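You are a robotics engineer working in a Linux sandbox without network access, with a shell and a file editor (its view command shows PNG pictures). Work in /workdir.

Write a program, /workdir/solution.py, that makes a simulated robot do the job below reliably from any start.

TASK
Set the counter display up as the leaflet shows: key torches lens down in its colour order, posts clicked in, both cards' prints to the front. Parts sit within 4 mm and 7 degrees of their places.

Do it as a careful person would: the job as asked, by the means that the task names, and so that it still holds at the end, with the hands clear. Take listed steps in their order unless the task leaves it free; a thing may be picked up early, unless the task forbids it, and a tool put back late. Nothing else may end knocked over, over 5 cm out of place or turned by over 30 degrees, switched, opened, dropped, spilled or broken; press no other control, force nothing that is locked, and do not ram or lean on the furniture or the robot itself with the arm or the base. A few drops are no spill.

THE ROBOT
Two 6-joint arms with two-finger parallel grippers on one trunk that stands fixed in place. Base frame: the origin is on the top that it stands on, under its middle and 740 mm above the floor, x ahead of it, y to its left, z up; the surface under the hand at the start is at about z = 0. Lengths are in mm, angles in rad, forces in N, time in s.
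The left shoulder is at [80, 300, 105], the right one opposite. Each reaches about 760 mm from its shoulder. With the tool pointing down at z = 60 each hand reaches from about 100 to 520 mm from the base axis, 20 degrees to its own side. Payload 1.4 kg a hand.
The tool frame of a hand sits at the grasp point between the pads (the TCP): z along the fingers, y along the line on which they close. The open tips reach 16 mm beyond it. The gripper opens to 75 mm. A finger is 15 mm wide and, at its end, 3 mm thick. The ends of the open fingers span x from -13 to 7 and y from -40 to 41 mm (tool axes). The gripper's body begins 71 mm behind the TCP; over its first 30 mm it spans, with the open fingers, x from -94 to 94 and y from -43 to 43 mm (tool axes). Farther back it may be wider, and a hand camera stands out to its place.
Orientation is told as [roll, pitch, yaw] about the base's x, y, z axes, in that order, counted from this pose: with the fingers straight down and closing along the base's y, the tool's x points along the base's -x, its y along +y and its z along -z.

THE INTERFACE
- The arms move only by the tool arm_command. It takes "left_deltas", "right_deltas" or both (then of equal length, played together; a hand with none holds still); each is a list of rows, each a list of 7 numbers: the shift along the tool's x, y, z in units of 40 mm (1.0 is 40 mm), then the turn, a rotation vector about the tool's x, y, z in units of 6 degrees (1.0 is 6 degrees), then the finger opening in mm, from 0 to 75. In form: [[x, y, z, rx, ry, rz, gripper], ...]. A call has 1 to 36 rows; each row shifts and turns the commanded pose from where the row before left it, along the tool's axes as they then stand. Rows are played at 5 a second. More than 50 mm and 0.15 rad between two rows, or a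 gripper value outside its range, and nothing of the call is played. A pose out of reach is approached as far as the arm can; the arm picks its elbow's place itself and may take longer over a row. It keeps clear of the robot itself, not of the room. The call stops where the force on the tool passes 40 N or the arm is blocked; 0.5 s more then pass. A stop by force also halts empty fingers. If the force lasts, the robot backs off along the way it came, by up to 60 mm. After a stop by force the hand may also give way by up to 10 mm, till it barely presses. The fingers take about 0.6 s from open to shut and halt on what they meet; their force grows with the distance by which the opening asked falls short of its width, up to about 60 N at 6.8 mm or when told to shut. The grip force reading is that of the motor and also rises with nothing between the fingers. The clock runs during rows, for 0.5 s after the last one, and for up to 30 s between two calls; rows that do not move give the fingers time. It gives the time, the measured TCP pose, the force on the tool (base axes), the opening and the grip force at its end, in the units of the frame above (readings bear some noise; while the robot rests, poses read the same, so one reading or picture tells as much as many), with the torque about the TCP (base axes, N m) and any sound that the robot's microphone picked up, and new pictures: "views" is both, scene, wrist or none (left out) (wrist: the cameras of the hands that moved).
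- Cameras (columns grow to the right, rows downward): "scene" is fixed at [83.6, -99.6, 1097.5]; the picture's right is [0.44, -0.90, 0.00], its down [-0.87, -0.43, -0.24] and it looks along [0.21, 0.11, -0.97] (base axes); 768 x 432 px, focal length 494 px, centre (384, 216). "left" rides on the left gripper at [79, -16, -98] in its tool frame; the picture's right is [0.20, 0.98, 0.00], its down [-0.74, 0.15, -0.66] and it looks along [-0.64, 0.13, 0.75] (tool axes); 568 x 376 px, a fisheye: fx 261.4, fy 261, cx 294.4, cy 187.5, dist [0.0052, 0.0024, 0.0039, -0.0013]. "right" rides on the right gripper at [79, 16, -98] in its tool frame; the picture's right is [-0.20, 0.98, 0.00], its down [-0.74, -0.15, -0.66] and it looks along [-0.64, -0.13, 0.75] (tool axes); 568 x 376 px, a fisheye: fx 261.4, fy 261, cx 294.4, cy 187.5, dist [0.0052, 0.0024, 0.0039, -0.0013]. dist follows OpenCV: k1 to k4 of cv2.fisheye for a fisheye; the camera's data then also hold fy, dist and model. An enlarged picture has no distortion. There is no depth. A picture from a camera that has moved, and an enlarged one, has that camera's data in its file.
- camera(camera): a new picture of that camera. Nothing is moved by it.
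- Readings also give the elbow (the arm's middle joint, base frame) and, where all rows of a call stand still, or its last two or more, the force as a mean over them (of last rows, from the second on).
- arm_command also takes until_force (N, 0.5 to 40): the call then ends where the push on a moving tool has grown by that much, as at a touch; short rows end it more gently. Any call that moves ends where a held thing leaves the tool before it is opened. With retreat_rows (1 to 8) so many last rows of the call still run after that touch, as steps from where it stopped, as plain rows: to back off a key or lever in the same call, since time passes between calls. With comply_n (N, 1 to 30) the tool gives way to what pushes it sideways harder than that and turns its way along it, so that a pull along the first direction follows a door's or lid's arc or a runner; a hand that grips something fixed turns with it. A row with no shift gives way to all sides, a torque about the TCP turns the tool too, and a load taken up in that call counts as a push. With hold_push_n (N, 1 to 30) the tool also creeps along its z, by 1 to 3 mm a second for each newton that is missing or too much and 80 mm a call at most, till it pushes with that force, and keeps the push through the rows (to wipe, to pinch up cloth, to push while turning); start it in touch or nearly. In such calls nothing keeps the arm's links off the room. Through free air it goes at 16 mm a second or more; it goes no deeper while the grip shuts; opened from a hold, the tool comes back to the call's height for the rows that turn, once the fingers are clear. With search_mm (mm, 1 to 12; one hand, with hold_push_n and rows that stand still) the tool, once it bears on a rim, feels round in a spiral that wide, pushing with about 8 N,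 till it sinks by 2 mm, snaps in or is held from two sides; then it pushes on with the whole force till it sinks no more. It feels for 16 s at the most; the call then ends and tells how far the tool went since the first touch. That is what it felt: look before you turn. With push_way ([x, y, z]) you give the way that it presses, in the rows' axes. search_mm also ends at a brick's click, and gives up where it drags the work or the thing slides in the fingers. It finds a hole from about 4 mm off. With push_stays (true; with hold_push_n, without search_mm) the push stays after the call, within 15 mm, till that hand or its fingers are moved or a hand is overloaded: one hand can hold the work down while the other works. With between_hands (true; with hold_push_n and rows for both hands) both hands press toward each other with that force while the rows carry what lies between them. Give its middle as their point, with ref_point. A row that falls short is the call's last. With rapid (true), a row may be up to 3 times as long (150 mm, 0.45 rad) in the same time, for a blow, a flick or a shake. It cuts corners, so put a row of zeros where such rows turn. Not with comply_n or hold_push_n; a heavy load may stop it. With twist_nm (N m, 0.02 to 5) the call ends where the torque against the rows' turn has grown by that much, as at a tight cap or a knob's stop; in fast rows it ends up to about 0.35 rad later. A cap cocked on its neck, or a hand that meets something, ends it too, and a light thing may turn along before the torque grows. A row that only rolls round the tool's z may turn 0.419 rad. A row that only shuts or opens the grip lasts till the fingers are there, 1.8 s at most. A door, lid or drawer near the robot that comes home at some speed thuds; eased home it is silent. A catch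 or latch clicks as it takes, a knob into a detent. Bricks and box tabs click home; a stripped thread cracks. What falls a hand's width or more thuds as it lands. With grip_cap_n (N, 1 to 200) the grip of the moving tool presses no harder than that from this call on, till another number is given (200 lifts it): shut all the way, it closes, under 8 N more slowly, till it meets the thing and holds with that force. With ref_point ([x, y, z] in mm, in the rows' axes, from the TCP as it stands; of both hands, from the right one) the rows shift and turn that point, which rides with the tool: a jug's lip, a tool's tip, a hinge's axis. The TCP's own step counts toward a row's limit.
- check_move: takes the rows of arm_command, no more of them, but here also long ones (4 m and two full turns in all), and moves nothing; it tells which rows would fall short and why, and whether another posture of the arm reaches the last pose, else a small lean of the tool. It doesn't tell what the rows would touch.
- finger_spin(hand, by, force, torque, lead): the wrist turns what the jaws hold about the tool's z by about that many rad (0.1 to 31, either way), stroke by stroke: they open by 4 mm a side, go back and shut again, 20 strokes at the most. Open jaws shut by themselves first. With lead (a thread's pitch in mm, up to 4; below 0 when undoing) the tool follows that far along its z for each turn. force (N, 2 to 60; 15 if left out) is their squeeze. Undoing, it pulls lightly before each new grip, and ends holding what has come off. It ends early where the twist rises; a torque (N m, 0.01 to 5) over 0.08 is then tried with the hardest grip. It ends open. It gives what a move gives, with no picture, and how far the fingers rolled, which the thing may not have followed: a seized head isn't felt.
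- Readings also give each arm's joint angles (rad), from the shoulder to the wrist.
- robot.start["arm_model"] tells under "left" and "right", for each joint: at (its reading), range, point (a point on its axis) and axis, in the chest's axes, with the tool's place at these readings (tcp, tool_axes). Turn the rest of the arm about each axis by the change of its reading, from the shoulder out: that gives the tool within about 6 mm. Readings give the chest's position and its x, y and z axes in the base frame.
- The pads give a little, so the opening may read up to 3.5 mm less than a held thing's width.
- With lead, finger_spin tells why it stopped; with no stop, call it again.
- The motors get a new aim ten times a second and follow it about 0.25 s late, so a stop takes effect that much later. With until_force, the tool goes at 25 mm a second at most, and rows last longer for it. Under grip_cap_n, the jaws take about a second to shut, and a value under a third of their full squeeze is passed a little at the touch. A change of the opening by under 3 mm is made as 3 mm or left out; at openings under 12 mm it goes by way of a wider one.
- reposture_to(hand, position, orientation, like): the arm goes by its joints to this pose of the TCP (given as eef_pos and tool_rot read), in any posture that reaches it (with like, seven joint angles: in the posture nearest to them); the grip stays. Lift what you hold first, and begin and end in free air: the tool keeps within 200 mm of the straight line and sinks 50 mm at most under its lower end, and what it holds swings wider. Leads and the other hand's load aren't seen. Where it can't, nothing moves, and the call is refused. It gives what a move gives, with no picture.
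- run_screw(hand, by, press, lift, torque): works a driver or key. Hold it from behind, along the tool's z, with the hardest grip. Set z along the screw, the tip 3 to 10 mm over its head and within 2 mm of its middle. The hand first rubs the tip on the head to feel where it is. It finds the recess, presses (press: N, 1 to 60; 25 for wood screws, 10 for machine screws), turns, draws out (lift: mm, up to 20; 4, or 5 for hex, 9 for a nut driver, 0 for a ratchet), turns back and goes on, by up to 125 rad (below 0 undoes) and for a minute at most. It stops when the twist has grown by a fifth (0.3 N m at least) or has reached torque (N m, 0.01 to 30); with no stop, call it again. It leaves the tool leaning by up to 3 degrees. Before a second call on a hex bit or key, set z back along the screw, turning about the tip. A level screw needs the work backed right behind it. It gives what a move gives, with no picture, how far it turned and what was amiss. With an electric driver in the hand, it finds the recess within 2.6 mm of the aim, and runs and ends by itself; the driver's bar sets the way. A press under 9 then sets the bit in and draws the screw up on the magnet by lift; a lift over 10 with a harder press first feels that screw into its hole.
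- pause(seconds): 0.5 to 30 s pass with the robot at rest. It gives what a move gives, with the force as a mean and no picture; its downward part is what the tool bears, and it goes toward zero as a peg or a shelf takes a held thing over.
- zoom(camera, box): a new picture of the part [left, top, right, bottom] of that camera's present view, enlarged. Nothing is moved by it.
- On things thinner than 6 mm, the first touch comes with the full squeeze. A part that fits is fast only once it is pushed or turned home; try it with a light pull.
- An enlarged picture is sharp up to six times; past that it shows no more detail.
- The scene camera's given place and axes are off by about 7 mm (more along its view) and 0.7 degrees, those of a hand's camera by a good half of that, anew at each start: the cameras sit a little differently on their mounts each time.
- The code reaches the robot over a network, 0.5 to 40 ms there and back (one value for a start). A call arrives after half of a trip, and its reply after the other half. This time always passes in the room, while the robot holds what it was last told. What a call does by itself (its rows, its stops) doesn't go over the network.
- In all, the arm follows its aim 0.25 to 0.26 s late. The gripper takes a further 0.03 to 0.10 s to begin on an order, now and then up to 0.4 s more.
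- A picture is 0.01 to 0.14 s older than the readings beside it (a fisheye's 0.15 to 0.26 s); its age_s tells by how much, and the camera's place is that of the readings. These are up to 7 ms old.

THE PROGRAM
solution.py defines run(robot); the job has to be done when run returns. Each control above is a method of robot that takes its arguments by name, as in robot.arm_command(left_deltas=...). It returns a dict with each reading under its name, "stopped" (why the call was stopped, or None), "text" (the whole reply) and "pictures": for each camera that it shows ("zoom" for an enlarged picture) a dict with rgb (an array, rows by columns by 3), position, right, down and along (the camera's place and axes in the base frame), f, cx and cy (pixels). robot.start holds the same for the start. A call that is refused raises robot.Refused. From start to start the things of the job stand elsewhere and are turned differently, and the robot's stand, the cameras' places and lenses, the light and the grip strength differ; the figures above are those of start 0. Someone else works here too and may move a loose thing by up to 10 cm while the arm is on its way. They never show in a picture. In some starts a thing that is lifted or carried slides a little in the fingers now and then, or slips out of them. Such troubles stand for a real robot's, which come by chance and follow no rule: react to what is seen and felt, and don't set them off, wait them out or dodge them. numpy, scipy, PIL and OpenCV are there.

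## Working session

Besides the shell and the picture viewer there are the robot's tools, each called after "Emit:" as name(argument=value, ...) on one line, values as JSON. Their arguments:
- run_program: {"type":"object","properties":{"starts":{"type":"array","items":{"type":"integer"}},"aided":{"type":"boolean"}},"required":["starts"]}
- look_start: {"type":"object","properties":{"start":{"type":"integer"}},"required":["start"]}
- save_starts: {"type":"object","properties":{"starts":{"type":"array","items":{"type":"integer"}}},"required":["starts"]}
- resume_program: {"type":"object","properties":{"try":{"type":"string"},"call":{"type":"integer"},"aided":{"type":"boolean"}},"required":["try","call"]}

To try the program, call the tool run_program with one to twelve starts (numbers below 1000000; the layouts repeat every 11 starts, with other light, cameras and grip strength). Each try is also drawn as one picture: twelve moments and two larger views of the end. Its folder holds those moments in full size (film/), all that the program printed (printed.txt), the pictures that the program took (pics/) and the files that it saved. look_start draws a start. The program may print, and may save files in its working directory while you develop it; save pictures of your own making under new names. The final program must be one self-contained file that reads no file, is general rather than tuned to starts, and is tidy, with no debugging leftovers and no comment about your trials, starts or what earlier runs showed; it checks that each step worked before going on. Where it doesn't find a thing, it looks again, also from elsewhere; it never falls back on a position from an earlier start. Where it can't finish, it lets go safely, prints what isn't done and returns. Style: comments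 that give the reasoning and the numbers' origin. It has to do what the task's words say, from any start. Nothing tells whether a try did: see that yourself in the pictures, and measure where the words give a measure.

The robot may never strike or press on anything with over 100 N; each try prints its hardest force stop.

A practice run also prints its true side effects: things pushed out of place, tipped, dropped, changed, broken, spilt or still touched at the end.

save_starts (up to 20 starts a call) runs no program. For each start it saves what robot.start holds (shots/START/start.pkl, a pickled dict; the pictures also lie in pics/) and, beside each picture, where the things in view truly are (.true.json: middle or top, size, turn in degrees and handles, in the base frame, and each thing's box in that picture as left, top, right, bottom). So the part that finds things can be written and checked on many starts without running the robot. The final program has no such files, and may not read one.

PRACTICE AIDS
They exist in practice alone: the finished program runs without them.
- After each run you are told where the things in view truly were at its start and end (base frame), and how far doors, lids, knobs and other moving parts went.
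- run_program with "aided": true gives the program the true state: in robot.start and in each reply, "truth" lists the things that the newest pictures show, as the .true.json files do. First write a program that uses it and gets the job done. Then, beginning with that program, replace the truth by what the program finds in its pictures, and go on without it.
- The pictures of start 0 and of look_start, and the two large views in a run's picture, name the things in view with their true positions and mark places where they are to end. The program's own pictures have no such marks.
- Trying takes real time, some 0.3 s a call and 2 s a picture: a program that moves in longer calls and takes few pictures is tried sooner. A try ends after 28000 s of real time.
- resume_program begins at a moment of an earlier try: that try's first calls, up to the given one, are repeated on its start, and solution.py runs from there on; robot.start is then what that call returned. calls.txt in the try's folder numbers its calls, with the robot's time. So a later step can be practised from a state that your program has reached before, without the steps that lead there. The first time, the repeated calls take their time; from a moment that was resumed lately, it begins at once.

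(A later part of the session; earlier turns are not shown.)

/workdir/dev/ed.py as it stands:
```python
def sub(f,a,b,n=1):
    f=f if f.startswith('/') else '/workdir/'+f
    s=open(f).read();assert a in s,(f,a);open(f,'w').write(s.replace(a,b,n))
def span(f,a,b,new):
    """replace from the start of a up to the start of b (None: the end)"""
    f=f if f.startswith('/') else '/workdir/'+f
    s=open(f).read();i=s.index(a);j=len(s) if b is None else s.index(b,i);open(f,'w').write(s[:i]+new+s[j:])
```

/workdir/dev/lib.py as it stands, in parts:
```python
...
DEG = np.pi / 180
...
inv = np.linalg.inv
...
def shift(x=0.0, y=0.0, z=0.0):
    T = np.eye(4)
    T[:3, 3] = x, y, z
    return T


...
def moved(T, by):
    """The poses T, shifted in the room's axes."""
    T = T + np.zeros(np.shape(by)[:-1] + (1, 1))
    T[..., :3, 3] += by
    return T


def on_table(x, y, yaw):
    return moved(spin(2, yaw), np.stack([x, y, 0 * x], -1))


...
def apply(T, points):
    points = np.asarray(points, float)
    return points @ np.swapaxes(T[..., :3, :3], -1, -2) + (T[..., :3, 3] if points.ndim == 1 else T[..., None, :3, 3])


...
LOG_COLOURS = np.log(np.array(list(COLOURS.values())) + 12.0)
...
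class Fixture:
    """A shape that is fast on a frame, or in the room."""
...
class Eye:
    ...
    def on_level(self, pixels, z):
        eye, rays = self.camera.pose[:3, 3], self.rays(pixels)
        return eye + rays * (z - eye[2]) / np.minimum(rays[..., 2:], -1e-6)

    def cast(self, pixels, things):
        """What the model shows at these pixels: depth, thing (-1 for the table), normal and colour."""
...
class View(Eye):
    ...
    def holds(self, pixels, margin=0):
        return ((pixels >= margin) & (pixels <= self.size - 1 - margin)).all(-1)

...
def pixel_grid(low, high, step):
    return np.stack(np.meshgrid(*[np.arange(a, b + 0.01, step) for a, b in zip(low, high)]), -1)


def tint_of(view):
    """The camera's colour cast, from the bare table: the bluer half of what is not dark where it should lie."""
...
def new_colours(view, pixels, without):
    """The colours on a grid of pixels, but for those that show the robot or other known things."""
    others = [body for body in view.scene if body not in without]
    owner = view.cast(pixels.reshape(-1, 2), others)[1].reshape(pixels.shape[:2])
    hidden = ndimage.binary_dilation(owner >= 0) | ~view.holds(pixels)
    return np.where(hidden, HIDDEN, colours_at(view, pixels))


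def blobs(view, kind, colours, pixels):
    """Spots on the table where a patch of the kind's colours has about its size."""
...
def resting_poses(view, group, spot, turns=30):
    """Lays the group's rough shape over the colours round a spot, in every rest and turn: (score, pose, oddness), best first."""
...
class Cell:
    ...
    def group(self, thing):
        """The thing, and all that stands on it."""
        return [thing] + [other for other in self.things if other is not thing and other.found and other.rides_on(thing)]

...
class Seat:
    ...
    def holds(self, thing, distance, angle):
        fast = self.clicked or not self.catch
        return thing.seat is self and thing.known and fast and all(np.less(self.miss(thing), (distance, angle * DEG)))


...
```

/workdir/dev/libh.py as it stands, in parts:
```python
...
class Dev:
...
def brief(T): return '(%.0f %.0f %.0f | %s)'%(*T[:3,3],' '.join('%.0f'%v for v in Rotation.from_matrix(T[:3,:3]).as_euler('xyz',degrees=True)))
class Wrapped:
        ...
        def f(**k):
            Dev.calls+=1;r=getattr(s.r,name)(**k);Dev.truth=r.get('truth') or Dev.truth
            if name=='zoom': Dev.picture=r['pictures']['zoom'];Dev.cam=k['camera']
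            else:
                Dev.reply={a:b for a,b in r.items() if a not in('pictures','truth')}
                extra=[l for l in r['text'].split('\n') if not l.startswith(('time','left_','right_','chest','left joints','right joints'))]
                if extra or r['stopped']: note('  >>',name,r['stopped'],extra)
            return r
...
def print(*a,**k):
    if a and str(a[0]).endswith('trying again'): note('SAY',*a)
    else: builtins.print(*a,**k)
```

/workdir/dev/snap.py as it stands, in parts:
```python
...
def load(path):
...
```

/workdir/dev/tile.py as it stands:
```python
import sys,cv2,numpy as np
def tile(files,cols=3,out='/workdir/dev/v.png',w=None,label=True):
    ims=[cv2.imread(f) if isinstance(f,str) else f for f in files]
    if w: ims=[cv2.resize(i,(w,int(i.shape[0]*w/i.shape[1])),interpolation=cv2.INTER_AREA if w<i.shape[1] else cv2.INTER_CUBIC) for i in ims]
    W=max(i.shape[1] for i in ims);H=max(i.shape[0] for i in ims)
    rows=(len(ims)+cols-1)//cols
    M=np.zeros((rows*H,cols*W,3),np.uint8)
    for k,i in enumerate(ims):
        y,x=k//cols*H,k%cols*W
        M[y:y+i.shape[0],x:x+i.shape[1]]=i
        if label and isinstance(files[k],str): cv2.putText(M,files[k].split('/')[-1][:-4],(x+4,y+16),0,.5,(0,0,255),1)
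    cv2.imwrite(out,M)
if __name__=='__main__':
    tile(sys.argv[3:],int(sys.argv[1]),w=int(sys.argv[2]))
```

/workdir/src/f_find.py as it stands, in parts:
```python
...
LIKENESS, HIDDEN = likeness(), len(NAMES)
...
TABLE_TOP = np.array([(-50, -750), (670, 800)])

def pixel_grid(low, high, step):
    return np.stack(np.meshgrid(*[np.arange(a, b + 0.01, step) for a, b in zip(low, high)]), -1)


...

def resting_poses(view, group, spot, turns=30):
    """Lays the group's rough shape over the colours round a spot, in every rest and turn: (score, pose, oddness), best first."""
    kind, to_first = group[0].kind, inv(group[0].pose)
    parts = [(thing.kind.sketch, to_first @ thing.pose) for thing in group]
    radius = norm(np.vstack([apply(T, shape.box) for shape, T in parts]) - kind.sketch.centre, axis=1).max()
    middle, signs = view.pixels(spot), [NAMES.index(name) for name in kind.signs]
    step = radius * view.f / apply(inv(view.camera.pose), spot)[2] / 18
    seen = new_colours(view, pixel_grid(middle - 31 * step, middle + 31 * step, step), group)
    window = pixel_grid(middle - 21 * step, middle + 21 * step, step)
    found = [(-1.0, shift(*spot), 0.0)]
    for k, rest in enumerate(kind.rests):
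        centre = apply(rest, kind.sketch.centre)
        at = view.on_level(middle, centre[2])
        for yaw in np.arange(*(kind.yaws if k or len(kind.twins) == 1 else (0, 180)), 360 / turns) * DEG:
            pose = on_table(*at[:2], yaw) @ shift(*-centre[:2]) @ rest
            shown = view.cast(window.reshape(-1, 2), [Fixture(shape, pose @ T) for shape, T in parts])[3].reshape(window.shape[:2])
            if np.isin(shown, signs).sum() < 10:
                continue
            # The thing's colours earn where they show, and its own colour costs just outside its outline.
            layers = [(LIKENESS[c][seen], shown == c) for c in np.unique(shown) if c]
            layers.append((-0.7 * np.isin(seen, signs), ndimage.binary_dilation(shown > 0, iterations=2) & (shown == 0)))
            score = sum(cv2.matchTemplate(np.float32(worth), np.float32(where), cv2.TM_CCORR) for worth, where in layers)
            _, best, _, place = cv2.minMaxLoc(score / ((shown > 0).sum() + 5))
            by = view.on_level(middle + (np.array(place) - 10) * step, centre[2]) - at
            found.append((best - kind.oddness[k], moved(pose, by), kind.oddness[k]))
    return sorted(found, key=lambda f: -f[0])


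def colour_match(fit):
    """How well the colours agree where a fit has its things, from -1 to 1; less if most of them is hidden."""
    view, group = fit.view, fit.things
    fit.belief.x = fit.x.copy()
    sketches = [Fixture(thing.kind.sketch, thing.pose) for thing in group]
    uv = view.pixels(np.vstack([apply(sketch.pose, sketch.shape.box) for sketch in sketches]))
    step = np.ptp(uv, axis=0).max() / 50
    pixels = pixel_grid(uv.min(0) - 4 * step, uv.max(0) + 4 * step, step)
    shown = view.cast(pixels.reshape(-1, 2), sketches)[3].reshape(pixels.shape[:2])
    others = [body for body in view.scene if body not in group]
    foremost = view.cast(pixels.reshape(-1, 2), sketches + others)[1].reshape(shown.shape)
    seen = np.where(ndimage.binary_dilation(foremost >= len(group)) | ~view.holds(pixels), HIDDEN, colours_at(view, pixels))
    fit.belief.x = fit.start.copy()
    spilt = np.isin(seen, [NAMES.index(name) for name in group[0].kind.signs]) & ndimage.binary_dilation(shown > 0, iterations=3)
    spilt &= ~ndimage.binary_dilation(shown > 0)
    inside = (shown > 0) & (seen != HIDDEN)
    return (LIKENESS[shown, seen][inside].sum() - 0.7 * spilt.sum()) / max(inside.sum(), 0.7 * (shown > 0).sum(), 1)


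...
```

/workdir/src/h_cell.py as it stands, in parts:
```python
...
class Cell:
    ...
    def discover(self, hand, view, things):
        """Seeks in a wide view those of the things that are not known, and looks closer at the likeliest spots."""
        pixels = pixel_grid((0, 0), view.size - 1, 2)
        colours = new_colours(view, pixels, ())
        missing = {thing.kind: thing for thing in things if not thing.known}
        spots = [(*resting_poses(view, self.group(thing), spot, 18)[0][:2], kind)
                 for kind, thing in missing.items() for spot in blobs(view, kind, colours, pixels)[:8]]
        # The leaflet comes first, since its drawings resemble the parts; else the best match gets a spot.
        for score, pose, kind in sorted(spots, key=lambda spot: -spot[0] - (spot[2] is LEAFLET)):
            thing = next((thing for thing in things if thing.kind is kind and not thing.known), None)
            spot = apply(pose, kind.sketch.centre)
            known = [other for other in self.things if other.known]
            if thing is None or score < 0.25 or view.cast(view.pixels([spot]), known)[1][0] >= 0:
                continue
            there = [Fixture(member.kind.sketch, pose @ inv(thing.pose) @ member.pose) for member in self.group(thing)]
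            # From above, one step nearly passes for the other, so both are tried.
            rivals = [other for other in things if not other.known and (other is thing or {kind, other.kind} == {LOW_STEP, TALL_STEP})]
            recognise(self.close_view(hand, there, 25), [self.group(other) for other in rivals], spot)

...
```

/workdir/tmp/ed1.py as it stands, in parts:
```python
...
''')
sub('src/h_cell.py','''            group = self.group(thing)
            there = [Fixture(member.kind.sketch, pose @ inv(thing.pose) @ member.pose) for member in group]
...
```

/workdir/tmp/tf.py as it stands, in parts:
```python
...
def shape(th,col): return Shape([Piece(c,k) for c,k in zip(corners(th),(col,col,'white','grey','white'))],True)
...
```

```bash
cd /workdir && sed -n 1,45p runs/025_start20/log.txt | cut -c1-200; cat dev/snap.py; grep -n "RACK" src/d_parts.py
```

```text
[0 c0 0s] > survey
[0 c1 2s]     glide left (187 630 210 | -180 20 -118) miss [ 1.6 -1.1 -1.1] 0.5 F [-0.1, -2.0, -1.8] open 74.9
[1 c3 5s]   fit left finger+ match 0.83 surprise 1 n 827 moved 2.6/0.2
[1 c3 5s] > park left
[1 c5 8s]     glide right (399 -296 210 | -180 20 -180) miss [-0.5  1.2 -0.2] 0.4 F [-1.3, 0.0, -2.0] open 74.9
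[2 c7 11s]   fit right finger+ match 0.82 surprise 2 n 792 moved 4.9/0.1
[2 c7 11s] > park right
[4 c11 38s]   rec scene base [408. 216.  15.] True match 0.85 colour 0.96 (396 212 0 | 0 -0 -85)
[5 c12 43s]   rec scene cap [228. 308.   8.] True match 0.96 colour 0.55 (219 307 -0 | -0 -0 91)
[6 c13 56s]   rec scene tall step [ 256. -150.   24.] True match 0.95 colour 0.92 (246 -147 0 | -0 0 139)
[7 c14 64s]   rec scene cap [18. 39.  8.] False  
[8 c15 67s]   rec scene cap [ 10. -55.   8.] False  
[9 c16 71s]   rec scene low step [177. 150.  12.] True match 0.73 colour 0.75 (148 142 0 | 0 -0 28)
[10 c17 73s]   rec scene cap [545. -27.   8.] False  
[11 c18 75s]   rec scene cap [533.   5.   8.] False  
[13 c20 97s]   rec scene leaflet [534. 318.  37.] True match 0.76 colour 0.54 (520 423 -0 | 0 -0 -96)
[14 c21 104s]   rec scene cap [ 6. 38.  8.] False  
[15 c22 106s]   rec scene cap [  7. -53.   8.] False  
[16 c23 108s]   rec scene purple torch [388. 541.  11.] True match 0.97 colour 0.73 (359 544 13 | 101 -75 79)
[17 c24 112s]   rec scene yellow torch [252. 391.  11.] True match 0.97 colour 0.59 (221 375 13 | 101 -75 103)
[18 c25 115s]   rec scene red torch [393. 479.  11.] True match 0.97 colour 0.75 (359 485 13 | 101 -75 66)
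[19 c26 119s]   rec scene yellow torch [376. 405.  11.] True match 0.99 colour 0.71 (341 400 13 | 101 -75 86)
[20 c27 121s]   rec scene cap [518.  -1.   8.] False  
[21 c28 127s]   rec scene green torch [246. 467.  11.] True match 0.96 colour 0.72 (218 458 13 | 101 -75 97)
[22 c29 129s]   rec scene cap [382. 527.   8.] False  
[23 c30 134s]   rec scene purple torch [287. 531.  11.] True match 0.94 colour 0.43 (256 542 13 | 101 -75 75)
[24 c31 149s]   rec scene rack [788. -62.  13.] False  
[26 c33 178s]   rec scene rack [833. 248.  13.] False  
[27 c34 183s]   rec scene cap [523. -18.   8.] False  
[28 c35 185s]   rec scene cap [510.  22.   8.] False  
[29 c36 186s]   rec scene green torch [419. 617.  11.] True match 0.98 colour 0.65 (392 604 13 | 101 -75 107)
[31 c38 194s]   rec scene cap [ 7. 38.  8.] False  
[32 c39 195s]   rec scene cap [ -4. -58.   8.] False  
[33 c40 196s]   rec scene cap [525. -25.   8.] False  
[34 c41 198s]   rec scene cap [513.   8.   8.] False  
[36 c43 210s]   rec scene cap [ 6. 37.  8.] False  
[37 c44 215s]   rec scene cap [177. 800.   8.] False  
[38 c45 219s]   rec scene cap [123. 669.   8.] False  
[39 c46 220s]   rec scene cap [  6. -53.   8.] False  
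[40 c47 235s]   rec scene rack [821. 228.  13.] False  
[41 c48 239s]   rec scene cap [518.  -0.   8.] False  
[42 c49 253s]   rec scene rack [787. -63.  13.] False  
[44 c51 269s]   rec scene rack [832. 248.  13.] False  
[45 c52 273s]   rec scene cap [524. -20.   8.] False  
[46 c53 274s]   rec scene cap [510.  21.   8.] False  
"""load a snapshot of the belief with its picture"""
import sys,os,re,pickle;sys.path.insert(0,'/workdir/dev')
import libh as L
from libh import *
from fake import Fake
def kinds(): 
    K={}
    for v in list(vars(L).values())+list(L.TORCHES.values()):
        if isinstance(v,L.Kind): K[v.name]=v
    return K
def load(path):
    d=pickle.load(open(path,'rb'));run=os.path.dirname(os.path.dirname(os.path.abspath(path)))
    f=run+'/start.pkl'
    if not os.path.exists(f): f='/workdir/shots/%s/start.pkl'%run.split('start')[-1]
    r=Fake(f,L);c=Cell(r);K=kinds();Dev.cell=c;Dev.truth=d['truth']
    for name,found,home,slack,parent in d['things']:
        t=c.add(K[name]);t.found,t.home,t.slack=found,home,slack
    for t,(*_,parent) in zip(c.things,d['things']): t.parent=c.hands[parent] if isinstance(parent,str) else None if parent is None else c.things[parent]
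    if len(d['x'])<len(c.belief.x):
        keep=np.r_[0:c.left.lens.part.start,c.right.lens.part.stop:len(c.belief.x)];x=c.belief.x.copy();P=c.belief.P.copy();x[keep]=d['x'];P[np.ix_(keep,keep)]=d['P'];d['x'],d['P']=x,P
    c.belief.x,c.belief.P=d['x'],d['P'];c.scene_camera.home=d['scene'];c.side_wall=d['wall'];c.far_left=d.get('far_left');c.tints=d.get('tints',{})
    for k,(q,lev,op,cam,aim,held) in d['hands'].items():
        h=c.hands[k];h.q,h.levers,h.opening,h.camera.home,h.aim=q,lev,op,cam,aim;h.held=None if held is None else c.things[held]
        r.T[k]=h.reading(q);r.g[k]=op
    pic=dict(d['picture'],rgb=cv2.imdecode(d['png'],1));Dev.picture=pic;Dev.cam=d['cam']
    return c,View(pic,c.scene_camera if d['cam']=='scene' else c.hands[d['cam']].lens,c.bodies(),c.tints.get(d['cam'],0.))
def true_pose(name,k=0):
    t=[t for t in Dev.truth if t['name']==name][k];return shift(*t['centre'][:2],t['foot_top_z'][0])@turn(z=t['yaw']*DEG)
10:BASE_TOP, RACK_TOP, POST_LENGTH, GROOVE_FOOT, CUP_DEPTH, CAP_DEPTH = 10.0, 6.0, 155.0, 85.0, 15.0, 8.0
207:    solids, blocks = [plate(124, 44, 3, RACK_TOP, 26)], [block((-124, 124), (-18, 70), (0, RACK_TOP))]
210:        solids += collar(x, y, hx, hy, wall(3.2, RACK_TOP, top, 1.2))
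234:BASE, RACK, POST, CAP, LEAFLET = base_kind(), rack_kind(), post_kind(), cap_kind(), leaflet_kind()
```

```bash
cd /workdir && python3 dev/tile.py 2 700 runs/025_start20/look/024.jpg runs/025_start20/look/026.jpg $(ls runs/025_start20/pics/*.png | sed -n '3p;12p'); sed -n 20,60p src/d_parts.py; sed -n 200,222p src/d_parts.py
```

```text
def wall(thickness, foot, top, lead):
    """The section of a wall round a seat, from the inside out, with its chamfered lead-in."""
    return [(0, foot), (thickness, foot), (thickness, top), (lead, top), (0, top - 1.15 * lead)]


def collar(x, y, hx, hy, section):
    """Four walls round a seat with the inner half sizes hx and hy."""
    outer = section[1][0]
    return ([[(x + e * (hx + outer), y + s * (hy + u), z) for u, z in section for e in (1, -1)] for s in (1, -1)]
            + [[(x + s * (hx + u), y + e * hy, z) for u, z in section for e in (1, -1)] for s in (1, -1)])


def cup(x, foot, sides=20):
    # The polygon is a little wider than the circle, so that it has the same mean radius.
    angles, wider = np.linspace(0, 2 * np.pi, sides + 1), 1 + (np.pi / sides) ** 2 / 3
    return [[(x + wider * (13.63 + u) * np.cos(a), wider * (13.63 + u) * np.sin(a), z)
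             for u, z in wall(3.37, foot, foot + CUP_DEPTH, 1.6) for a in pair] for pair in zip(angles, angles[1:])]


def oval(hx, front, back, z, power=2.0, sides=20):
    """A level section; a power over 2 makes it squarer than an ellipse."""
    angles = np.arange(sides) * 2 * np.pi / sides
    c, s = np.cos(angles), np.sin(angles)
    r = (np.abs(c) ** power + np.abs(s) ** power) ** (-1 / power)
    return np.c_[hx * r * c, (back + front) / 2 + (back - front) / 2 * r * s, np.full(sides, z)]


def painted(solids, colour):
    return [Piece(corners, colour) for corners in solids]


def outline_of(blocks, colour):
    """A rough shape from blocks."""
    return Shape([Piece(apply(T, np.array(plate(hx, hy, r, 2 * hz)) - [0, 0, hz]), colour) for T, (hx, hy, hz, r) in blocks])


def pinches(at, closing, approach, width, depth, leans, cost=0.0, room=8.0):
    """Grasps (tool pose, width, opening, cost) that take a spot depth mm behind the fingertips.

    A positive lean tilts the hand toward its camera. The finger is a wedge whose middle runs 20 degrees off
        grasps += pinches((0, 0, 8), closing, -Z, width, 4, range(-45, 226, 15))
    rests = lying(shape, np.eye(4), ON_SIDES[0], turn(y=np.pi / 2), turn(x=np.pi))
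    return Kind("cap", shape, [block((-12, 12), (-10, 10), (0, 16))], rests, grasps, 20, BOTH_WAYS)


def rack_kind():
    """The holder in which the posts and cards stand at first; its origin is under the price card."""
    solids, blocks = [plate(124, 44, 3, RACK_TOP, 26)], [block((-124, 124), (-18, 70), (0, RACK_TOP))]
    grasps = []
    for x, y, hx, hy, top in ((-100, 0, 9.8, 7.8, 26), (100, 0, 9.8, 7.8, 26), (0, 0, 40.8, 2.1, 16), (0, 52, 97.2, 2.1, 20)):
        solids += collar(x, y, hx, hy, wall(3.2, RACK_TOP, top, 1.2))
        blocks.append(block((x - hx - 3.2, x + hx + 3.2), (y - hy - 3.2, y + hy + 3.2), (0, top)))
        if x:
            grasps += pinches((x, 0, 18), X, -Z, 26, 6, LEANS) + pinches((x, 0, 18), Y, -Z, 22, 6, LEANS)
    return Kind("rack", Shape(painted(solids, "grey")), blocks, grasps=grasps, squeeze=60, signs=("white", "grey", "blue", "yellow"))


def patch(xs, zs):
    return list(itertools.product(xs, zs))


def leaflet_kind():
    """A leaning board. Its panel "FROM ABOVE" is a dark frame round two pale strips, with a disc for each torch."""
```

View /workdir/dev/v.png

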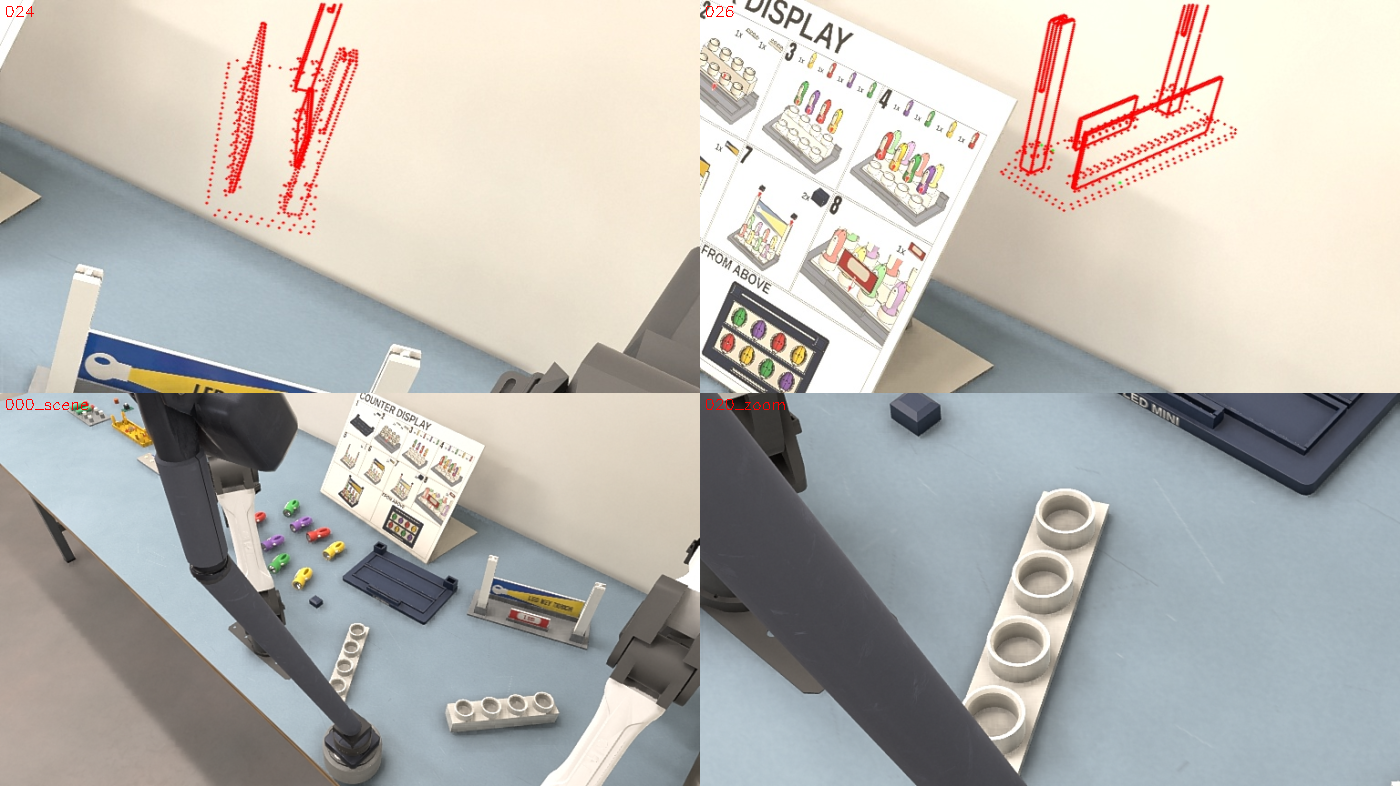

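```bash
cd /workdir && cat > tmp/s1.py <<'E'
import sys;sys.path.insert(0,'/workdir/dev')
from snap import *
run=sys.argv[1];name=sys.argv[2];ims=[]
for n in sys.argv[3:]:
    c,view=load('/workdir/runs/%s/snap/%03d.pkl'%(run,int(n)))
    t=tint_of(view);print(n,Dev.cam,'tint',view.tint,t)
    if t is not None: view.tint=t
    thing=next(t for t in c.things if t.name==name and not t.known)
    pixels=pixel_grid((0,0),view.size-1,2);colours=new_colours(view,pixels,())
    for spot in blobs(view,thing.kind,colours,pixels)[:8]:
        s,p,o=resting_poses(view,c.group(thing),spot,18)[0];print('  ',spot.round(),'%.2f'%s,brief(p))
    pal=np.vstack([np.exp(LOG_COLOURS),[[0,0,0]]]);pal=pal/pal.max()*255
    ims.append(np.hstack([cv2.resize(view.rgb[:,:,::-1].astype(np.uint8),colours.shape[::-1]),pal[colours][:,:,::-1].astype(np.uint8)]))
W=max(i.shape[1] for i in ims)
cv2.imwrite('/workdir/dev/v.png',np.vstack([np.pad(i,((0,0),(0,W-i.shape[1]),(0,0))) for i in ims]))
E
cd tmp && OMP_NUM_THREADS=1 python3 s1.py 025_start20 rack 3 12 25; grep -n "NAMES\b\|LOG_COLOURS\|COLOURS =" ../src/[a-e]*.py | head; sed -n 1,19p ../src/d_parts.py
```

```text
3 scene tint 0.0 [-0.05 -0.1  -0.13]
   [551. -65.  13.] 0.17 (498 -61 0 | 0 0 -80)
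   [ 259. -144.   13.] 0.11 (293 -160 0 | 0 0 120)
   [158. 138.  13.] -0.06 (112 218 0 | 0 0 100)
   [582. -56.  13.] 0.14 (504 -67 0 | 0 0 -80)
   [-17.  -6.  13.] 0.07 (-119 -15 0 | 0 0 -140)
12 scene tint [-0.05 -0.1  -0.13] [0.09 0.04 0.01]
   [532. -62.  13.] 0.22 (486 -66 0 | 0 0 -80)
   [564. -58.  13.] 0.27 (813 -58 0 | 0 0 100)
25 scene tint [0.09 0.04 0.01] [0.19 0.15 0.12]
   [499.  17.  13.] 0.17 (472 -69 0 | 0 0 -80)
   [613. 216.  13.] 0.41 (855 235 0 | 0 0 60)
../src/d_parts.py:5:COLOURS = {"table": (135, 155, 168), "navy": (70, 76, 100), "black": (62, 62, 60), "white": (215, 212, 200),
../src/d_parts.py:8:TORCH_COLOURS = ("red", "yellow", "green", "purple")
../src/e_fit.py:4:NAMES = list(COLOURS)
../src/e_fit.py:5:LOG_COLOURS = np.log(np.array(list(COLOURS.values())) + 12.0)
../src/e_fit.py:70:                depth[k], owner[k], colour[k] = first[hit], i, NAMES.index(piece.colour)
../src/e_fit.py:128:        contrast, k = (LOG_COLOURS[c1] - LOG_COLOURS[c0] + 0.4 * (n1[:, 2:] - n0[:, 2:]))[keep], k[keep]
# ----------------------------------------------------------------------------
# The parts. All sizes were measured by fitting these shapes to close pictures. Each has its origin in the
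# middle of its underside, x to the right and y to the back as it stands in the display.
# ----------------------------------------------------------------------------
COLOURS = {"table": (135, 155, 168), "navy": (70, 76, 100), "black": (62, 62, 60), "white": (215, 212, 200),
           "grey": (135, 135, 133), "red": (200, 55, 50), "yellow": (220, 178, 45), "green": (70, 170, 80),
           "purple": (150, 95, 190), "blue": (45, 75, 150), "print": (175, 172, 160)}
TORCH_COLOURS = ("red", "yellow", "green", "purple")
HALF_TURN = turn(z=np.pi)
BASE_TOP, RACK_TOP, POST_LENGTH, GROOVE_FOOT, CUP_DEPTH, CAP_DEPTH = 10.0, 6.0, 155.0, 85.0, 15.0, 8.0
CUPS = (-72, -24, 24, 72)
LEAFLET_LEAN = turn(x=-31.2 * DEG)
LEAFLET_DISCS = apply(LEAFLET_LEAN, [(x, 0, z) for z in (55.1, 31.3) for x in (66, 89.2, 112.4, 135.2)])


def plate(hx, hy, radius, top, y=0.0):
    arc = radius * np.array([(np.cos(a) - 1, np.sin(a) - 1) for a in np.linspace(0, np.pi / 2, 5)]) + [hx, hy]
    return [(sx * u, y + sy * v, z) for u, v in arc for sx, sy, z in box((1, -1), (1, -1), (0, top))]
```

View /workdir/dev/v.png

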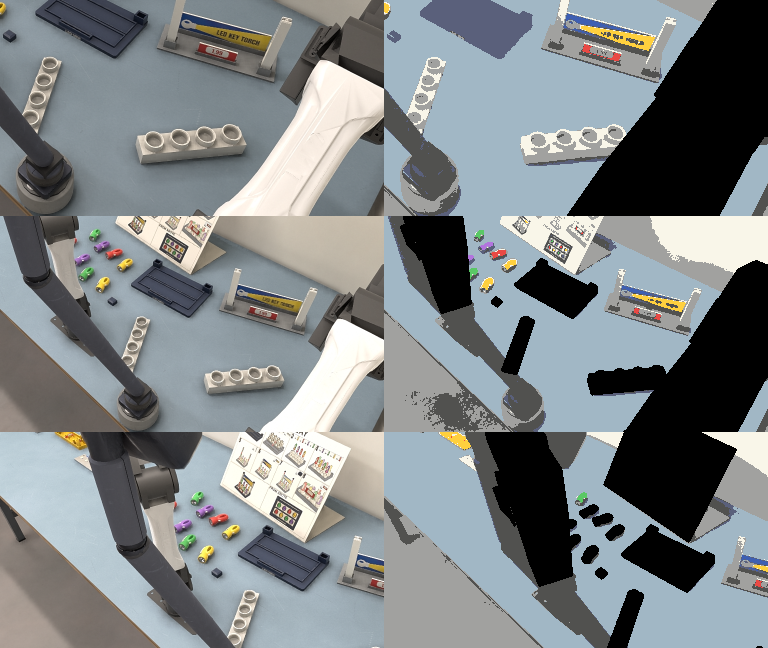

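```bash
cd /workdir && sed -n 62,100p src/d_parts.py; sed -n 160,196p src/d_parts.py; sed -n 234,250p src/d_parts.py; diff src_w7/f_find.py src/f_find.py | head -60
```

```text
    pad = shift(*(-FINGER_BACK * depth - (1, 0, TIP)))
    return [(from_axes(sign * np.array(closing), approach, np.array(at, float)) @ turn(y=-lean * DEG) @ pad,
             width, min(width + 2 * room, 75), cost + ((lean - 15) / (35 if lean > 15 else 25)) ** 2)
            for sign in (1, -1) for lean in leans]


def level(angle):
    return np.array([np.cos(angle * DEG), np.sin(angle * DEG), 0])


def lying(shape, *turns):
    """The poses in which a shape rests on the table after these turns."""
    return [moved(T, -Z * apply(T, shape.corners)[:, 2].min()) for T in turns]


class Kind:
    """One sort of part: how it looks, what room it takes, how it rests and how it may be taken."""

    def __init__(self, name, shape, blocks, rests=(np.eye(4),), grasps=(), squeeze=25, twins=(np.eye(4),), signs=None,
                 flats=None):
        self.name, self.shape, self.blocks, self.rests = name, shape, blocks, rests
        # If flats is given, it is steady enough to be set in only with the pads closing along that axis.
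        self.grasps, self.squeeze, self.twins, self.flats = list(grasps), squeeze, twins, flats
        # It is sought by the colours in signs and by a rough shape. It most likely rests in the first way.
        self.oddness = [0.0] + [0.2 if T[2, 2] ** 2 > 0.9 else 0.1 for T in rests[1:]]
        self.yaws = (0, 360)
        colour = shape.pieces[0].colour
        self.signs = signs or (("white", "grey") if colour in ("white", "grey") else (colour,))
        self.sketch = shape if len(shape.pieces) < 12 else outline_of(blocks, colour)
        # Points along the blocks' edges, for the room that it needs while it is carried.
        points = []
        for T, size in blocks:
            for k in range(3):
                spans = [(-h, h) for h in size[:3]]
                spans[k] = np.linspace(-size[k], size[k], 2 + int(size[k] / 15))
                points.append(apply(T, box(*spans)))
        self.points = np.unique(np.vstack(points).round(3), axis=0)



def post_kind():
    top = POST_LENGTH
    lips = [[(x * hx, s * y, z) for x in (1, -1) for hx, y, z in (
        (9, 2.1, GROOVE_FOOT), (9, 7, GROOVE_FOOT), (9, 7, top - 3), (9, 2.1, top - 3), (8, 6, top), (8, 3.65, top))] for s in (1, -1)]
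    web = [(x * hx, s * 2.1, z) for x in (1, -1) for s in (1, -1) for hx, z in ((3.1, GROOVE_FOOT), (3.1, top - 3.2), (1.55, top))]
    shape = Shape(painted([box((-9, 9), (-7, 7), (0, GROOVE_FOOT)), web] + lips, "white"))
    grasps = []
    for closing, across, width in ((X, Y, 18), (Y, X, 14)):
        # From a lean of 36 degrees on, the post's foot is out of the camera's view.
        for leans, cost in ((LEANS[:6], 0), (LEANS[6:] + (75,), 1.5)):
            grasps += pinches((0, 0, top - 16), closing, -Z, width, 10, leans, cost)
        for side in (across, -across):
            grasps += pinches((0, 0, 85), closing, side, width, 3.5, LEANS, 2)
    return Kind("post", shape, [block((-9, 9), (-7, 7), (0, top))],
                lying(shape, np.eye(4), ON_SIDES[0], turn(y=np.pi / 2)), grasps, 40, BOTH_WAYS)


def card_kind(name, hx, height, prints):
    """A card with the patches of its print, (colour, corners), on the side toward -y."""
    face = [(s * x, z) for s in (1, -1) for x, z in ((hx - 2, 0), (hx, 2), (hx, height))]
    pieces = [Piece([(x, y, z) for x, z in face for y in (-1.5, 1.5)], "white")]
    pieces += [Piece([(x, y, z) for x, z in corners for y in (-1.52 - 0.01 * k, -1.4)], colour)
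               for k, (colour, corners) in enumerate(prints)]
    shape = Shape(pieces)
    depth = height / 10
    grasps = pinches((0, 0, height - depth), Y, -Z, 3, depth, range(-60, 61, 10), room=7)
    for x in (-0.45 * hx, 0.45 * hx):  # off the middle it is less steady, but two hands can hold it at once
        grasps += pinches((x, 0, height - depth), Y, -Z, 3, depth, range(-60, 61, 15), 4, room=7)
    for side in (Y, -Y):  # for a card that lies flat
        grasps += pinches((0, 0, height / 2) + 0.3 * side, Z, -side, height, 0.5, (0,), 4, room=6)
    return Kind(name, shape, [block((-hx, hx), (-1.5, 1.5), (0, height))], lying(shape, *ON_SIDES), grasps, 20,
                signs=["white", "grey"] + [colour for colour, _ in prints])


def cap_kind():
    shape = Shape([Piece([(a * x, b * y, z) for a in (1, -1) for b in (1, -1)
BASE, RACK, POST, CAP, LEAFLET = base_kind(), rack_kind(), post_kind(), cap_kind(), leaflet_kind()
LOW_STEP, TALL_STEP = step_kind("low step", 23), step_kind("tall step", 47)
TORCHES = {colour: torch_kind(colour) for colour in TORCH_COLOURS}
HEADER = card_kind("header card", 96.5, 60, [("blue", patch((-96, 96), (0.6, 59.4))), ("white", oval(12, 16.7, 43.3, 0)[:, :2] - (77, 0)),
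                                             ("white", patch((-70, -56.5), (21.5, 38.5))),
                                             ("yellow", patch([-56.5], (23.2, 36.8)) + patch([96], (1.5, 58.5)))])
PRICE = card_kind("price card", 40, 34, [("red", patch((-39.4, 39.4), (0.6, 33.2))), ("white", oval(24, 11.5, 30.8, 0, 6, 32)[:, :2])])
FINGER_SHAPES = [Shape(painted([finger_points(pair, 100) * [1, side, 1] for pair in zip(FINGER[:, 0], FINGER[1:, 0])], "black"))
                 for side in (1, -1)]
WRIST_SHAPE = outline_of([block(*PALM), block((-77, -11), (-33, 33), (-166, -100), 33)], "black")
CAMERA_SHAPES = {side: Shape(painted([box((68, 108), (y - 18, y + 18), (-132, -92)),
                                      np.vstack([box([75], (y - 9, y + 9), (-128, -108)), box([-15], (-9, 9), (-135, -110))])], "black"))
                 for side, y in (("left", -16), ("right", 16))}
LINK_SHAPES = {k: Shape([Piece(np.vstack([box(*[(v - 0.9 * r, v + 0.9 * r) for v in ball]) for *ball, r in balls]), "black")])
               for k, balls in LINK_BALLS.items()}
19c19,20
< TABLE_TOP = np.array([(-50, -1000), (690, 1000)])
---
> # Where the job's things may lie: between the table's edge and the back wall, and within the arms' reach.
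> TABLE_TOP = np.array([(-50, -750), (670, 800)])
56,57d56
<     mask = np.isin(colours, [NAMES.index(name) for name in kind.signs])
<     labels, count = ndimage.label(ndimage.binary_closing(ndimage.uniform_filter(mask * 1.0, 3) > 0.4, iterations=2))
61,67c60,70
<     for k in range(1, count + 1):
<         members = pixels[labels == k]
<         spot = view.on_level(members.mean(0), height)
<         depth = apply(inv(view.camera.pose), spot)[2]
<         area = len(members) * ((pixels[0, 1, 0] - pixels[0, 0, 0]) * depth / view.f) ** 2
<         if 0.12 < area / (sizes[1] * sizes[2]) < 3.5 and (spot[:2] > TABLE_TOP[0]).all() and (spot[:2] < TABLE_TOP[1]).all():
<             spots.append((area, spot))
---
>     # White may run into the wall or the leaflet, so a print is also sought by itself.
>     for signs in {tuple(kind.signs), tuple(name for name in kind.signs if name not in ("white", "grey"))} - {()}:
>         mask = np.isin(colours, [NAMES.index(name) for name in signs])
>         labels, count = ndimage.label(ndimage.binary_closing(ndimage.uniform_filter(mask * 1.0, 3) > 0.4, iterations=2))
>         for k in range(1, count + 1):
>             members = pixels[labels == k]
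>             spot = view.on_level(members.mean(0), height)
>             depth = apply(inv(view.camera.pose), spot)[2]
>             area = len(members) * ((pixels[0, 1, 0] - pixels[0, 0, 0]) * depth / view.f) ** 2
>             if 0.12 < area / (sizes[1] * sizes[2]) < 3.5 and (spot[:2] > TABLE_TOP[0]).all() and (spot[:2] < TABLE_TOP[1]).all():
>                 spots.append((area, spot))
118,119c121,122
< def recognise(view, group, spot):
<     """Settles in a close view whether the group lies near the spot. If so, the belief takes it."""
---
> def trials_at(view, group, spot):
>     """Fits a group in its likeliest few poses round a spot: (rank, whether it passes, errors, pose, group)."""
123c126
<         alike = [apart(pose @ twin, other)[1] < 28 * DEG for *_, other in trials for twin in thing.kind.twins]
---
>         alike = [apart(pose @ twin, trial[3])[1] < 28 * DEG for trial in trials for twin in thing.kind.twins]
134,136c137,147
<         trials.append((worth + 0.3 * colours + 0.5 * score, worth > 0.62 and colours > 0.3, fit.x, pose))
<     _, thing.found, x, pose = max(trials, key=lambda trial: trial[0], default=(0, False, None, None))
<     if thing.found:
---
>         trials.append((worth + 0.3 * colours + 0.5 * score, worth > 0.62 and colours > 0.3, fit.x, pose, group))
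>     thing.found = False
>     return trials
> 
> 
> def recognise(view, groups, spot):
>     """Settles in a close view whether one of the groups lies near the spot. If so, the belief takes it."""
>     trials = [trial for group in groups for trial in trials_at(view, group, spot)]
>     _, passes, x, pose, group = max(trials, key=lambda trial: trial[0], default=(0, False, None, None, None))
>     if passes:
>         thing = group[0]
138c149
<         fit = Fit(view, group, belief.P)
---
>         fit = Fit(view, group, thing.belief.P)
145d155
<     return thing.found
```

```bash
cd /workdir && python3 - <<'E'
import sys;sys.path.insert(0,'dev')
from ed import *
span('src/f_find.py','''    found = [(-1.0, shift(*spot), 0.0)]''','''def colour_match''','''    found = {}

    def lay(k, yaw):
        centre = apply(kind.rests[k], kind.sketch.centre)
        at = view.on_level(middle, centre[2])
        pose = on_table(*at[:2], yaw * DEG) @ shift(*-centre[:2]) @ kind.rests[k]
        shown = view.cast(window.reshape(-1, 2), [Fixture(shape, pose @ T) for shape, T in parts])[3].reshape(window.shape[:2])
        if np.isin(shown, signs).sum() >= 10:
            # The thing's colours earn where they show, and its own colour costs just outside its outline.
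            layers = [(LIKENESS[c][seen], shown == c) for c in np.unique(shown) if c]
            layers.append((-0.7 * np.isin(seen, signs), ndimage.binary_dilation(shown > 0, iterations=2) & (shown == 0)))
            score = sum(cv2.matchTemplate(np.float32(worth), np.float32(where), cv2.TM_CCORR) for worth, where in layers)
            places = view.on_level(pixel_grid(middle - 10 * step, middle + 10 * step, step).reshape(-1, 2), centre[2])
            score = np.where(on_table_top(places), score.ravel() / ((shown > 0).sum() + 5), -1)
            found[k, yaw] = (score.max() - kind.oddness[k], moved(pose, places[score.argmax()] - at), kind.oddness[k])

    for k in range(len(kind.rests)):
        for yaw in np.arange(*(kind.yaws if k or len(kind.twins) == 1 else (0, 180)), 20):
            lay(k, yaw)
    # A long shape fits badly a few degrees off, so the best turns are tried more finely.
    for finer, count in ((10, 4), (5, 3)):
        for (k, yaw), by in itertools.product(sorted(found, key=lambda key: -found[key][0])[:count], (finer, -finer)):
            if (k, yaw + by) not in found:
                lay(k, yaw + by)
    return sorted([*found.values(), (-1.0, shift(*spot), 0.0)], key=lambda f: -f[0])


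''')
sub('src/f_find.py','def resting_poses(view, group, spot, turns=30):','def resting_poses(view, group, spot):')
sub('src/h_cell.py','spot, 18)[0][:2]','spot)[0][:2]')
sub('src/f_find.py',' and (spot[:2] > TABLE_TOP[0]).all() and (spot[:2] < TABLE_TOP[1]).all():',' and on_table_top(spot):')
sub('src/f_find.py','''def pixel_grid(''','''def on_table_top(points):
    return ((points[..., :2] > TABLE_TOP[0]) & (points[..., :2] < TABLE_TOP[1])).all(-1)


def pixel_grid(''')
sub('tmp/s1.py',',spot,18)',',spot)')
E
python3 dev/mk.py; cd tmp; export OMP_NUM_THREADS=1; python3 s1.py 025_start20 rack 3 12 25;  python3 s1.py 025_start21 rack 3 ; grep -n "rec\|> " ../runs/025_start13/log.txt | cut -c1-120 | sed -n 1,200p | awk '{print $1,$4,$5,$6,$7,$8,$9,$10,$11,$12}' | grep -v "cap\|torch" | head -70 | tr '\n' ';'
```

```text
3 scene tint 0.0 [-0.05 -0.1  -0.13]
   [551. -65.  13.] 0.35 (499 -66 0 | 0 0 -70)
   [ 259. -144.   13.] 0.12 (308 -157 0 | 0 0 130)
   [158. 138.  13.] -0.06 (112 218 0 | 0 0 100)
   [582. -56.  13.] 0.33 (498 -64 0 | 0 0 -70)
   [-17.  -6.  13.] 0.04 (-22 -80 0 | 0 0 85)
12 scene tint [-0.05 -0.1  -0.13] [0.09 0.04 0.01]
   [532. -62.  13.] 0.34 (480 -63 -0 | 0 0 -70)
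   [564. -58.  13.] 0.36 (481 -66 0 | 0 0 -70)
25 scene tint [0.09 0.04 0.01] [0.19 0.15 0.12]
   [499.  17.  13.] 0.20 (486 -68 0 | 0 0 -65)
   [613. 216.  13.] 0.13 (566 270 0 | 0 0 175)
3 scene tint 0.0 [-0.09 -0.09 -0.11]
   [ 363. -484.   13.] 0.04 (331 -577 0 | 0 0 -95)
   [ 605. -563.   13.] 0.50 (549 -495 -0 | 0 0 -110)
1:[0 > survey       ;4:[1 > park left      ;7:[2 > park right      ;8:[4 rec scene leaflet [ 573. -198. 37.] True match;10:[6 rec scene base [ 289. -269. 15.] True match;18:[14 rec scene rack [ 837. -570. 13.] False ;26:[23 rec scene tall step [ 455. -523. 12.] True;28:[25 rec scene low step [ 625. -436. 12.] False;30:[29 rec scene rack [ 833. -578. 13.] False ;32:[31 rec scene low step [584. 94. 12.] False ;33:[32 rec scene low step [ 559. -468. 12.] False;34:[33 rec scene rack [ 799. -544. 13.] False ;39:[39 rec scene low step [585. 95. 12.] False ;40:[40 rec scene rack [824. 98. 13.] False  ;42:[42 rec scene low step [ 554. -470. 12.] False;44:[45 rec scene low step [585. 93. 12.] False ;51:[53 rec scene rack [ 808. -567. 13.] False ;52:[54 rec scene low step [577. 94. 12.] False ;53:[55 rec scene rack [ 790. -545. 13.] False ;54:[56 rec scene low step [ 556. -437. 12.] False;55:[58 rec scene low step [575. 95. 12.] False ;56:[59 rec scene rack [809. 106. 13.] False  ;57:[60 rec scene low step [ 544. -474. 12.] False;58:[62 rec scene low step [580. 96. 12.] False ;59:[64 rec left low step [282. 669. 12.] False ;62:[68 rec right rack [ 422. 1575. 13.] False ;63:[70 rec scene rack [ 807. -569. 13.] False ;64:[71 rec scene rack [ 788. -546. 13.] False ;65:[72 rec scene low step [ 547. -465. 12.] False;66:[74 rec scene low step [569. 91. 12.] False ;67:[75 rec scene low step [ 557. -447. 12.] False;68:[77 rec scene low step [581. 94. 12.] False ;73:[85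 rec scene rack [ 805. -571. 13.] False ;74:[87 rec scene low step [575. 94. 12.] False ;75:[88 rec scene rack [814. 97. 13.] False  ;76:[90 rec scene low step [577. 91. 12.] False ;82:[97 rec left low step [615. 738. 12.] False ;83:[99 rec scene rack [ 804. -568. 13.] False ;84:[100 rec scene rack [ 787. -544. 13.] False ;85:[101 rec scene low step [ 591. -434. 12.] False;86:[103 rec scene low step [ 542. -474. 12.] False;87:[104 rec scene low step [552. 90. 12.] False ;88:[106 rec scene low step [580. 95. 12.] False ;91:[110 rec right low step [737. 202. 12.] False ;92:[111 rec right rack [773. 313. 13.] False  ;96:[115 rec left low step [631. 51. 12.] False ;97:[116 rec left rack [706. 10. 13.] False  ;98:[118 rec scene low step [ 607. -433. 20.] False;99:[120 rec scene low step [552. 94. 12.] False ;100:[121 rec scene low step [ 545. -444. 12.] False;101:[123 rec scene low step [577. 94. 12.] False ;106:[131 rec scene rack [ 805. -567. 13.] False ;107:[132 rec scene rack [ 786. -546. 13.] False ;108:[133 rec scene low step [ 545. -466. 12.] False;109:[135 rec scene low step [ 542. -475. 12.] False;110:[136 rec scene low step [559. 93. 12.] False ;111:[138 rec scene low step [577. 93. 12.] False ;118:[144 > withdraw       ;119:[144 > put_all_down       ;120:[144 > park left      ;121:[144 > park right      ;
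```

```bash
cd /workdir && cat > tmp/s2.py <<'E'
import sys;sys.path.insert(0,'/workdir/dev')
from snap import *
import glob
run=sys.argv[1];p=np.array(list(map(float,sys.argv[2].split(','))));out=[]
for f in sorted(glob.glob('/workdir/runs/%s/snap/[0-9]*.pkl'%run))[:int(sys.argv[3])]:
    c,view=load(f);uv=view.pixels(p[None])
    if view.holds(uv,10)[0] and apply(inv(view.camera.pose),p)[2]>0:
        hid=view.cast(uv,view.scene)[1][0];print(f[-7:-4],Dev.cam,'f %.0f'%view.f,'hidden' if hid>=0 else 'free',uv.round(),c.right.q.round(2))
        im=view.rgb[:,:,::-1].astype(np.uint8).copy();cv2.circle(im,tuple(uv[0].astype(int)),30,(0,0,255),2);cv2.putText(im,f[-7:-4],(5,30),0,1,(0,0,255),2);out.append(cv2.resize(im,(460,260)))
out=out[:12];out+=[0*out[0]]*(-len(out)%3)
cv2.imwrite('/workdir/dev/v.png',np.vstack([np.hstack(out[i:i+3]) for i in range(0,len(out),3)]))
E
cd tmp; export OMP_NUM_THREADS=1; python3 s2.py 025_start13 99,-493,12 144
```

```text
003 scene f 957 free [[519. 234.]] [-1.19 -0.01  1.8   1.25 -0.01 -0.  ]
010 scene f 4006 free [[369. 342.]] [-1.19 -0.01  1.8   1.25 -0.01 -0.  ]
018 scene f 863 free [[710. 122.]] [-1.19 -0.01  1.8   1.25 -0.01 -0.  ]
028 scene f 960 free [[519. 234.]] [-1.2  -0.    1.8   1.25 -0.   -0.  ]
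035 scene f 860 free [[708. 122.]] [-1.2  -0.    1.8   1.25 -0.   -0.  ]
052 scene f 960 free [[518. 235.]] [-1.2  -0.    1.8   1.25 -0.   -0.  ]
057 scene f 857 free [[706. 120.]] [-1.2  -0.    1.8   1.25 -0.   -0.  ]
069 scene f 964 free [[519. 235.]] [-1.19  0.01  1.8   1.25 -0.    0.  ]
073 scene f 857 free [[706. 120.]] [-1.19  0.01  1.8   1.25 -0.    0.  ]
084 scene f 964 free [[519. 235.]] [-1.19 -0.01  1.8   1.26  0.   -0.01]
086 scene f 857 free [[706. 119.]] [-1.19 -0.01  1.8   1.26  0.   -0.01]
093 left f 320 free [[189. 210.]] [-1.19 -0.01  1.8   1.26  0.01 -0.01]
098 scene f 964 free [[519. 234.]] [-1.19 -0.01  1.8   1.26  0.01 -0.01]
102 scene f 855 free [[704. 120.]] [-1.19 -0.01  1.8   1.26  0.01 -0.01]
112 left f 1026 hidden [[149. 462.]] [ 0.4   0.28  1.17  1.39  0.73 -1.53]
114 left f 320 hidden [[205. 413.]] [ 0.4   0.28  1.17  1.39  0.73 -1.53]
117 scene f 967 free [[519. 235.]] [ 0.4   0.28  1.17  1.39  0.73 -1.52]
119 scene f 855 free [[704. 120.]] [ 0.4   0.28  1.17  1.39  0.73 -1.52]
130 scene f 967 free [[519. 235.]] [-1.19 -0.29  1.8   1.25  0.   -0.01]
134 scene f 855 free [[704. 120.]] [-1.19 -0.29  1.8   1.25  0.   -0.01]
```

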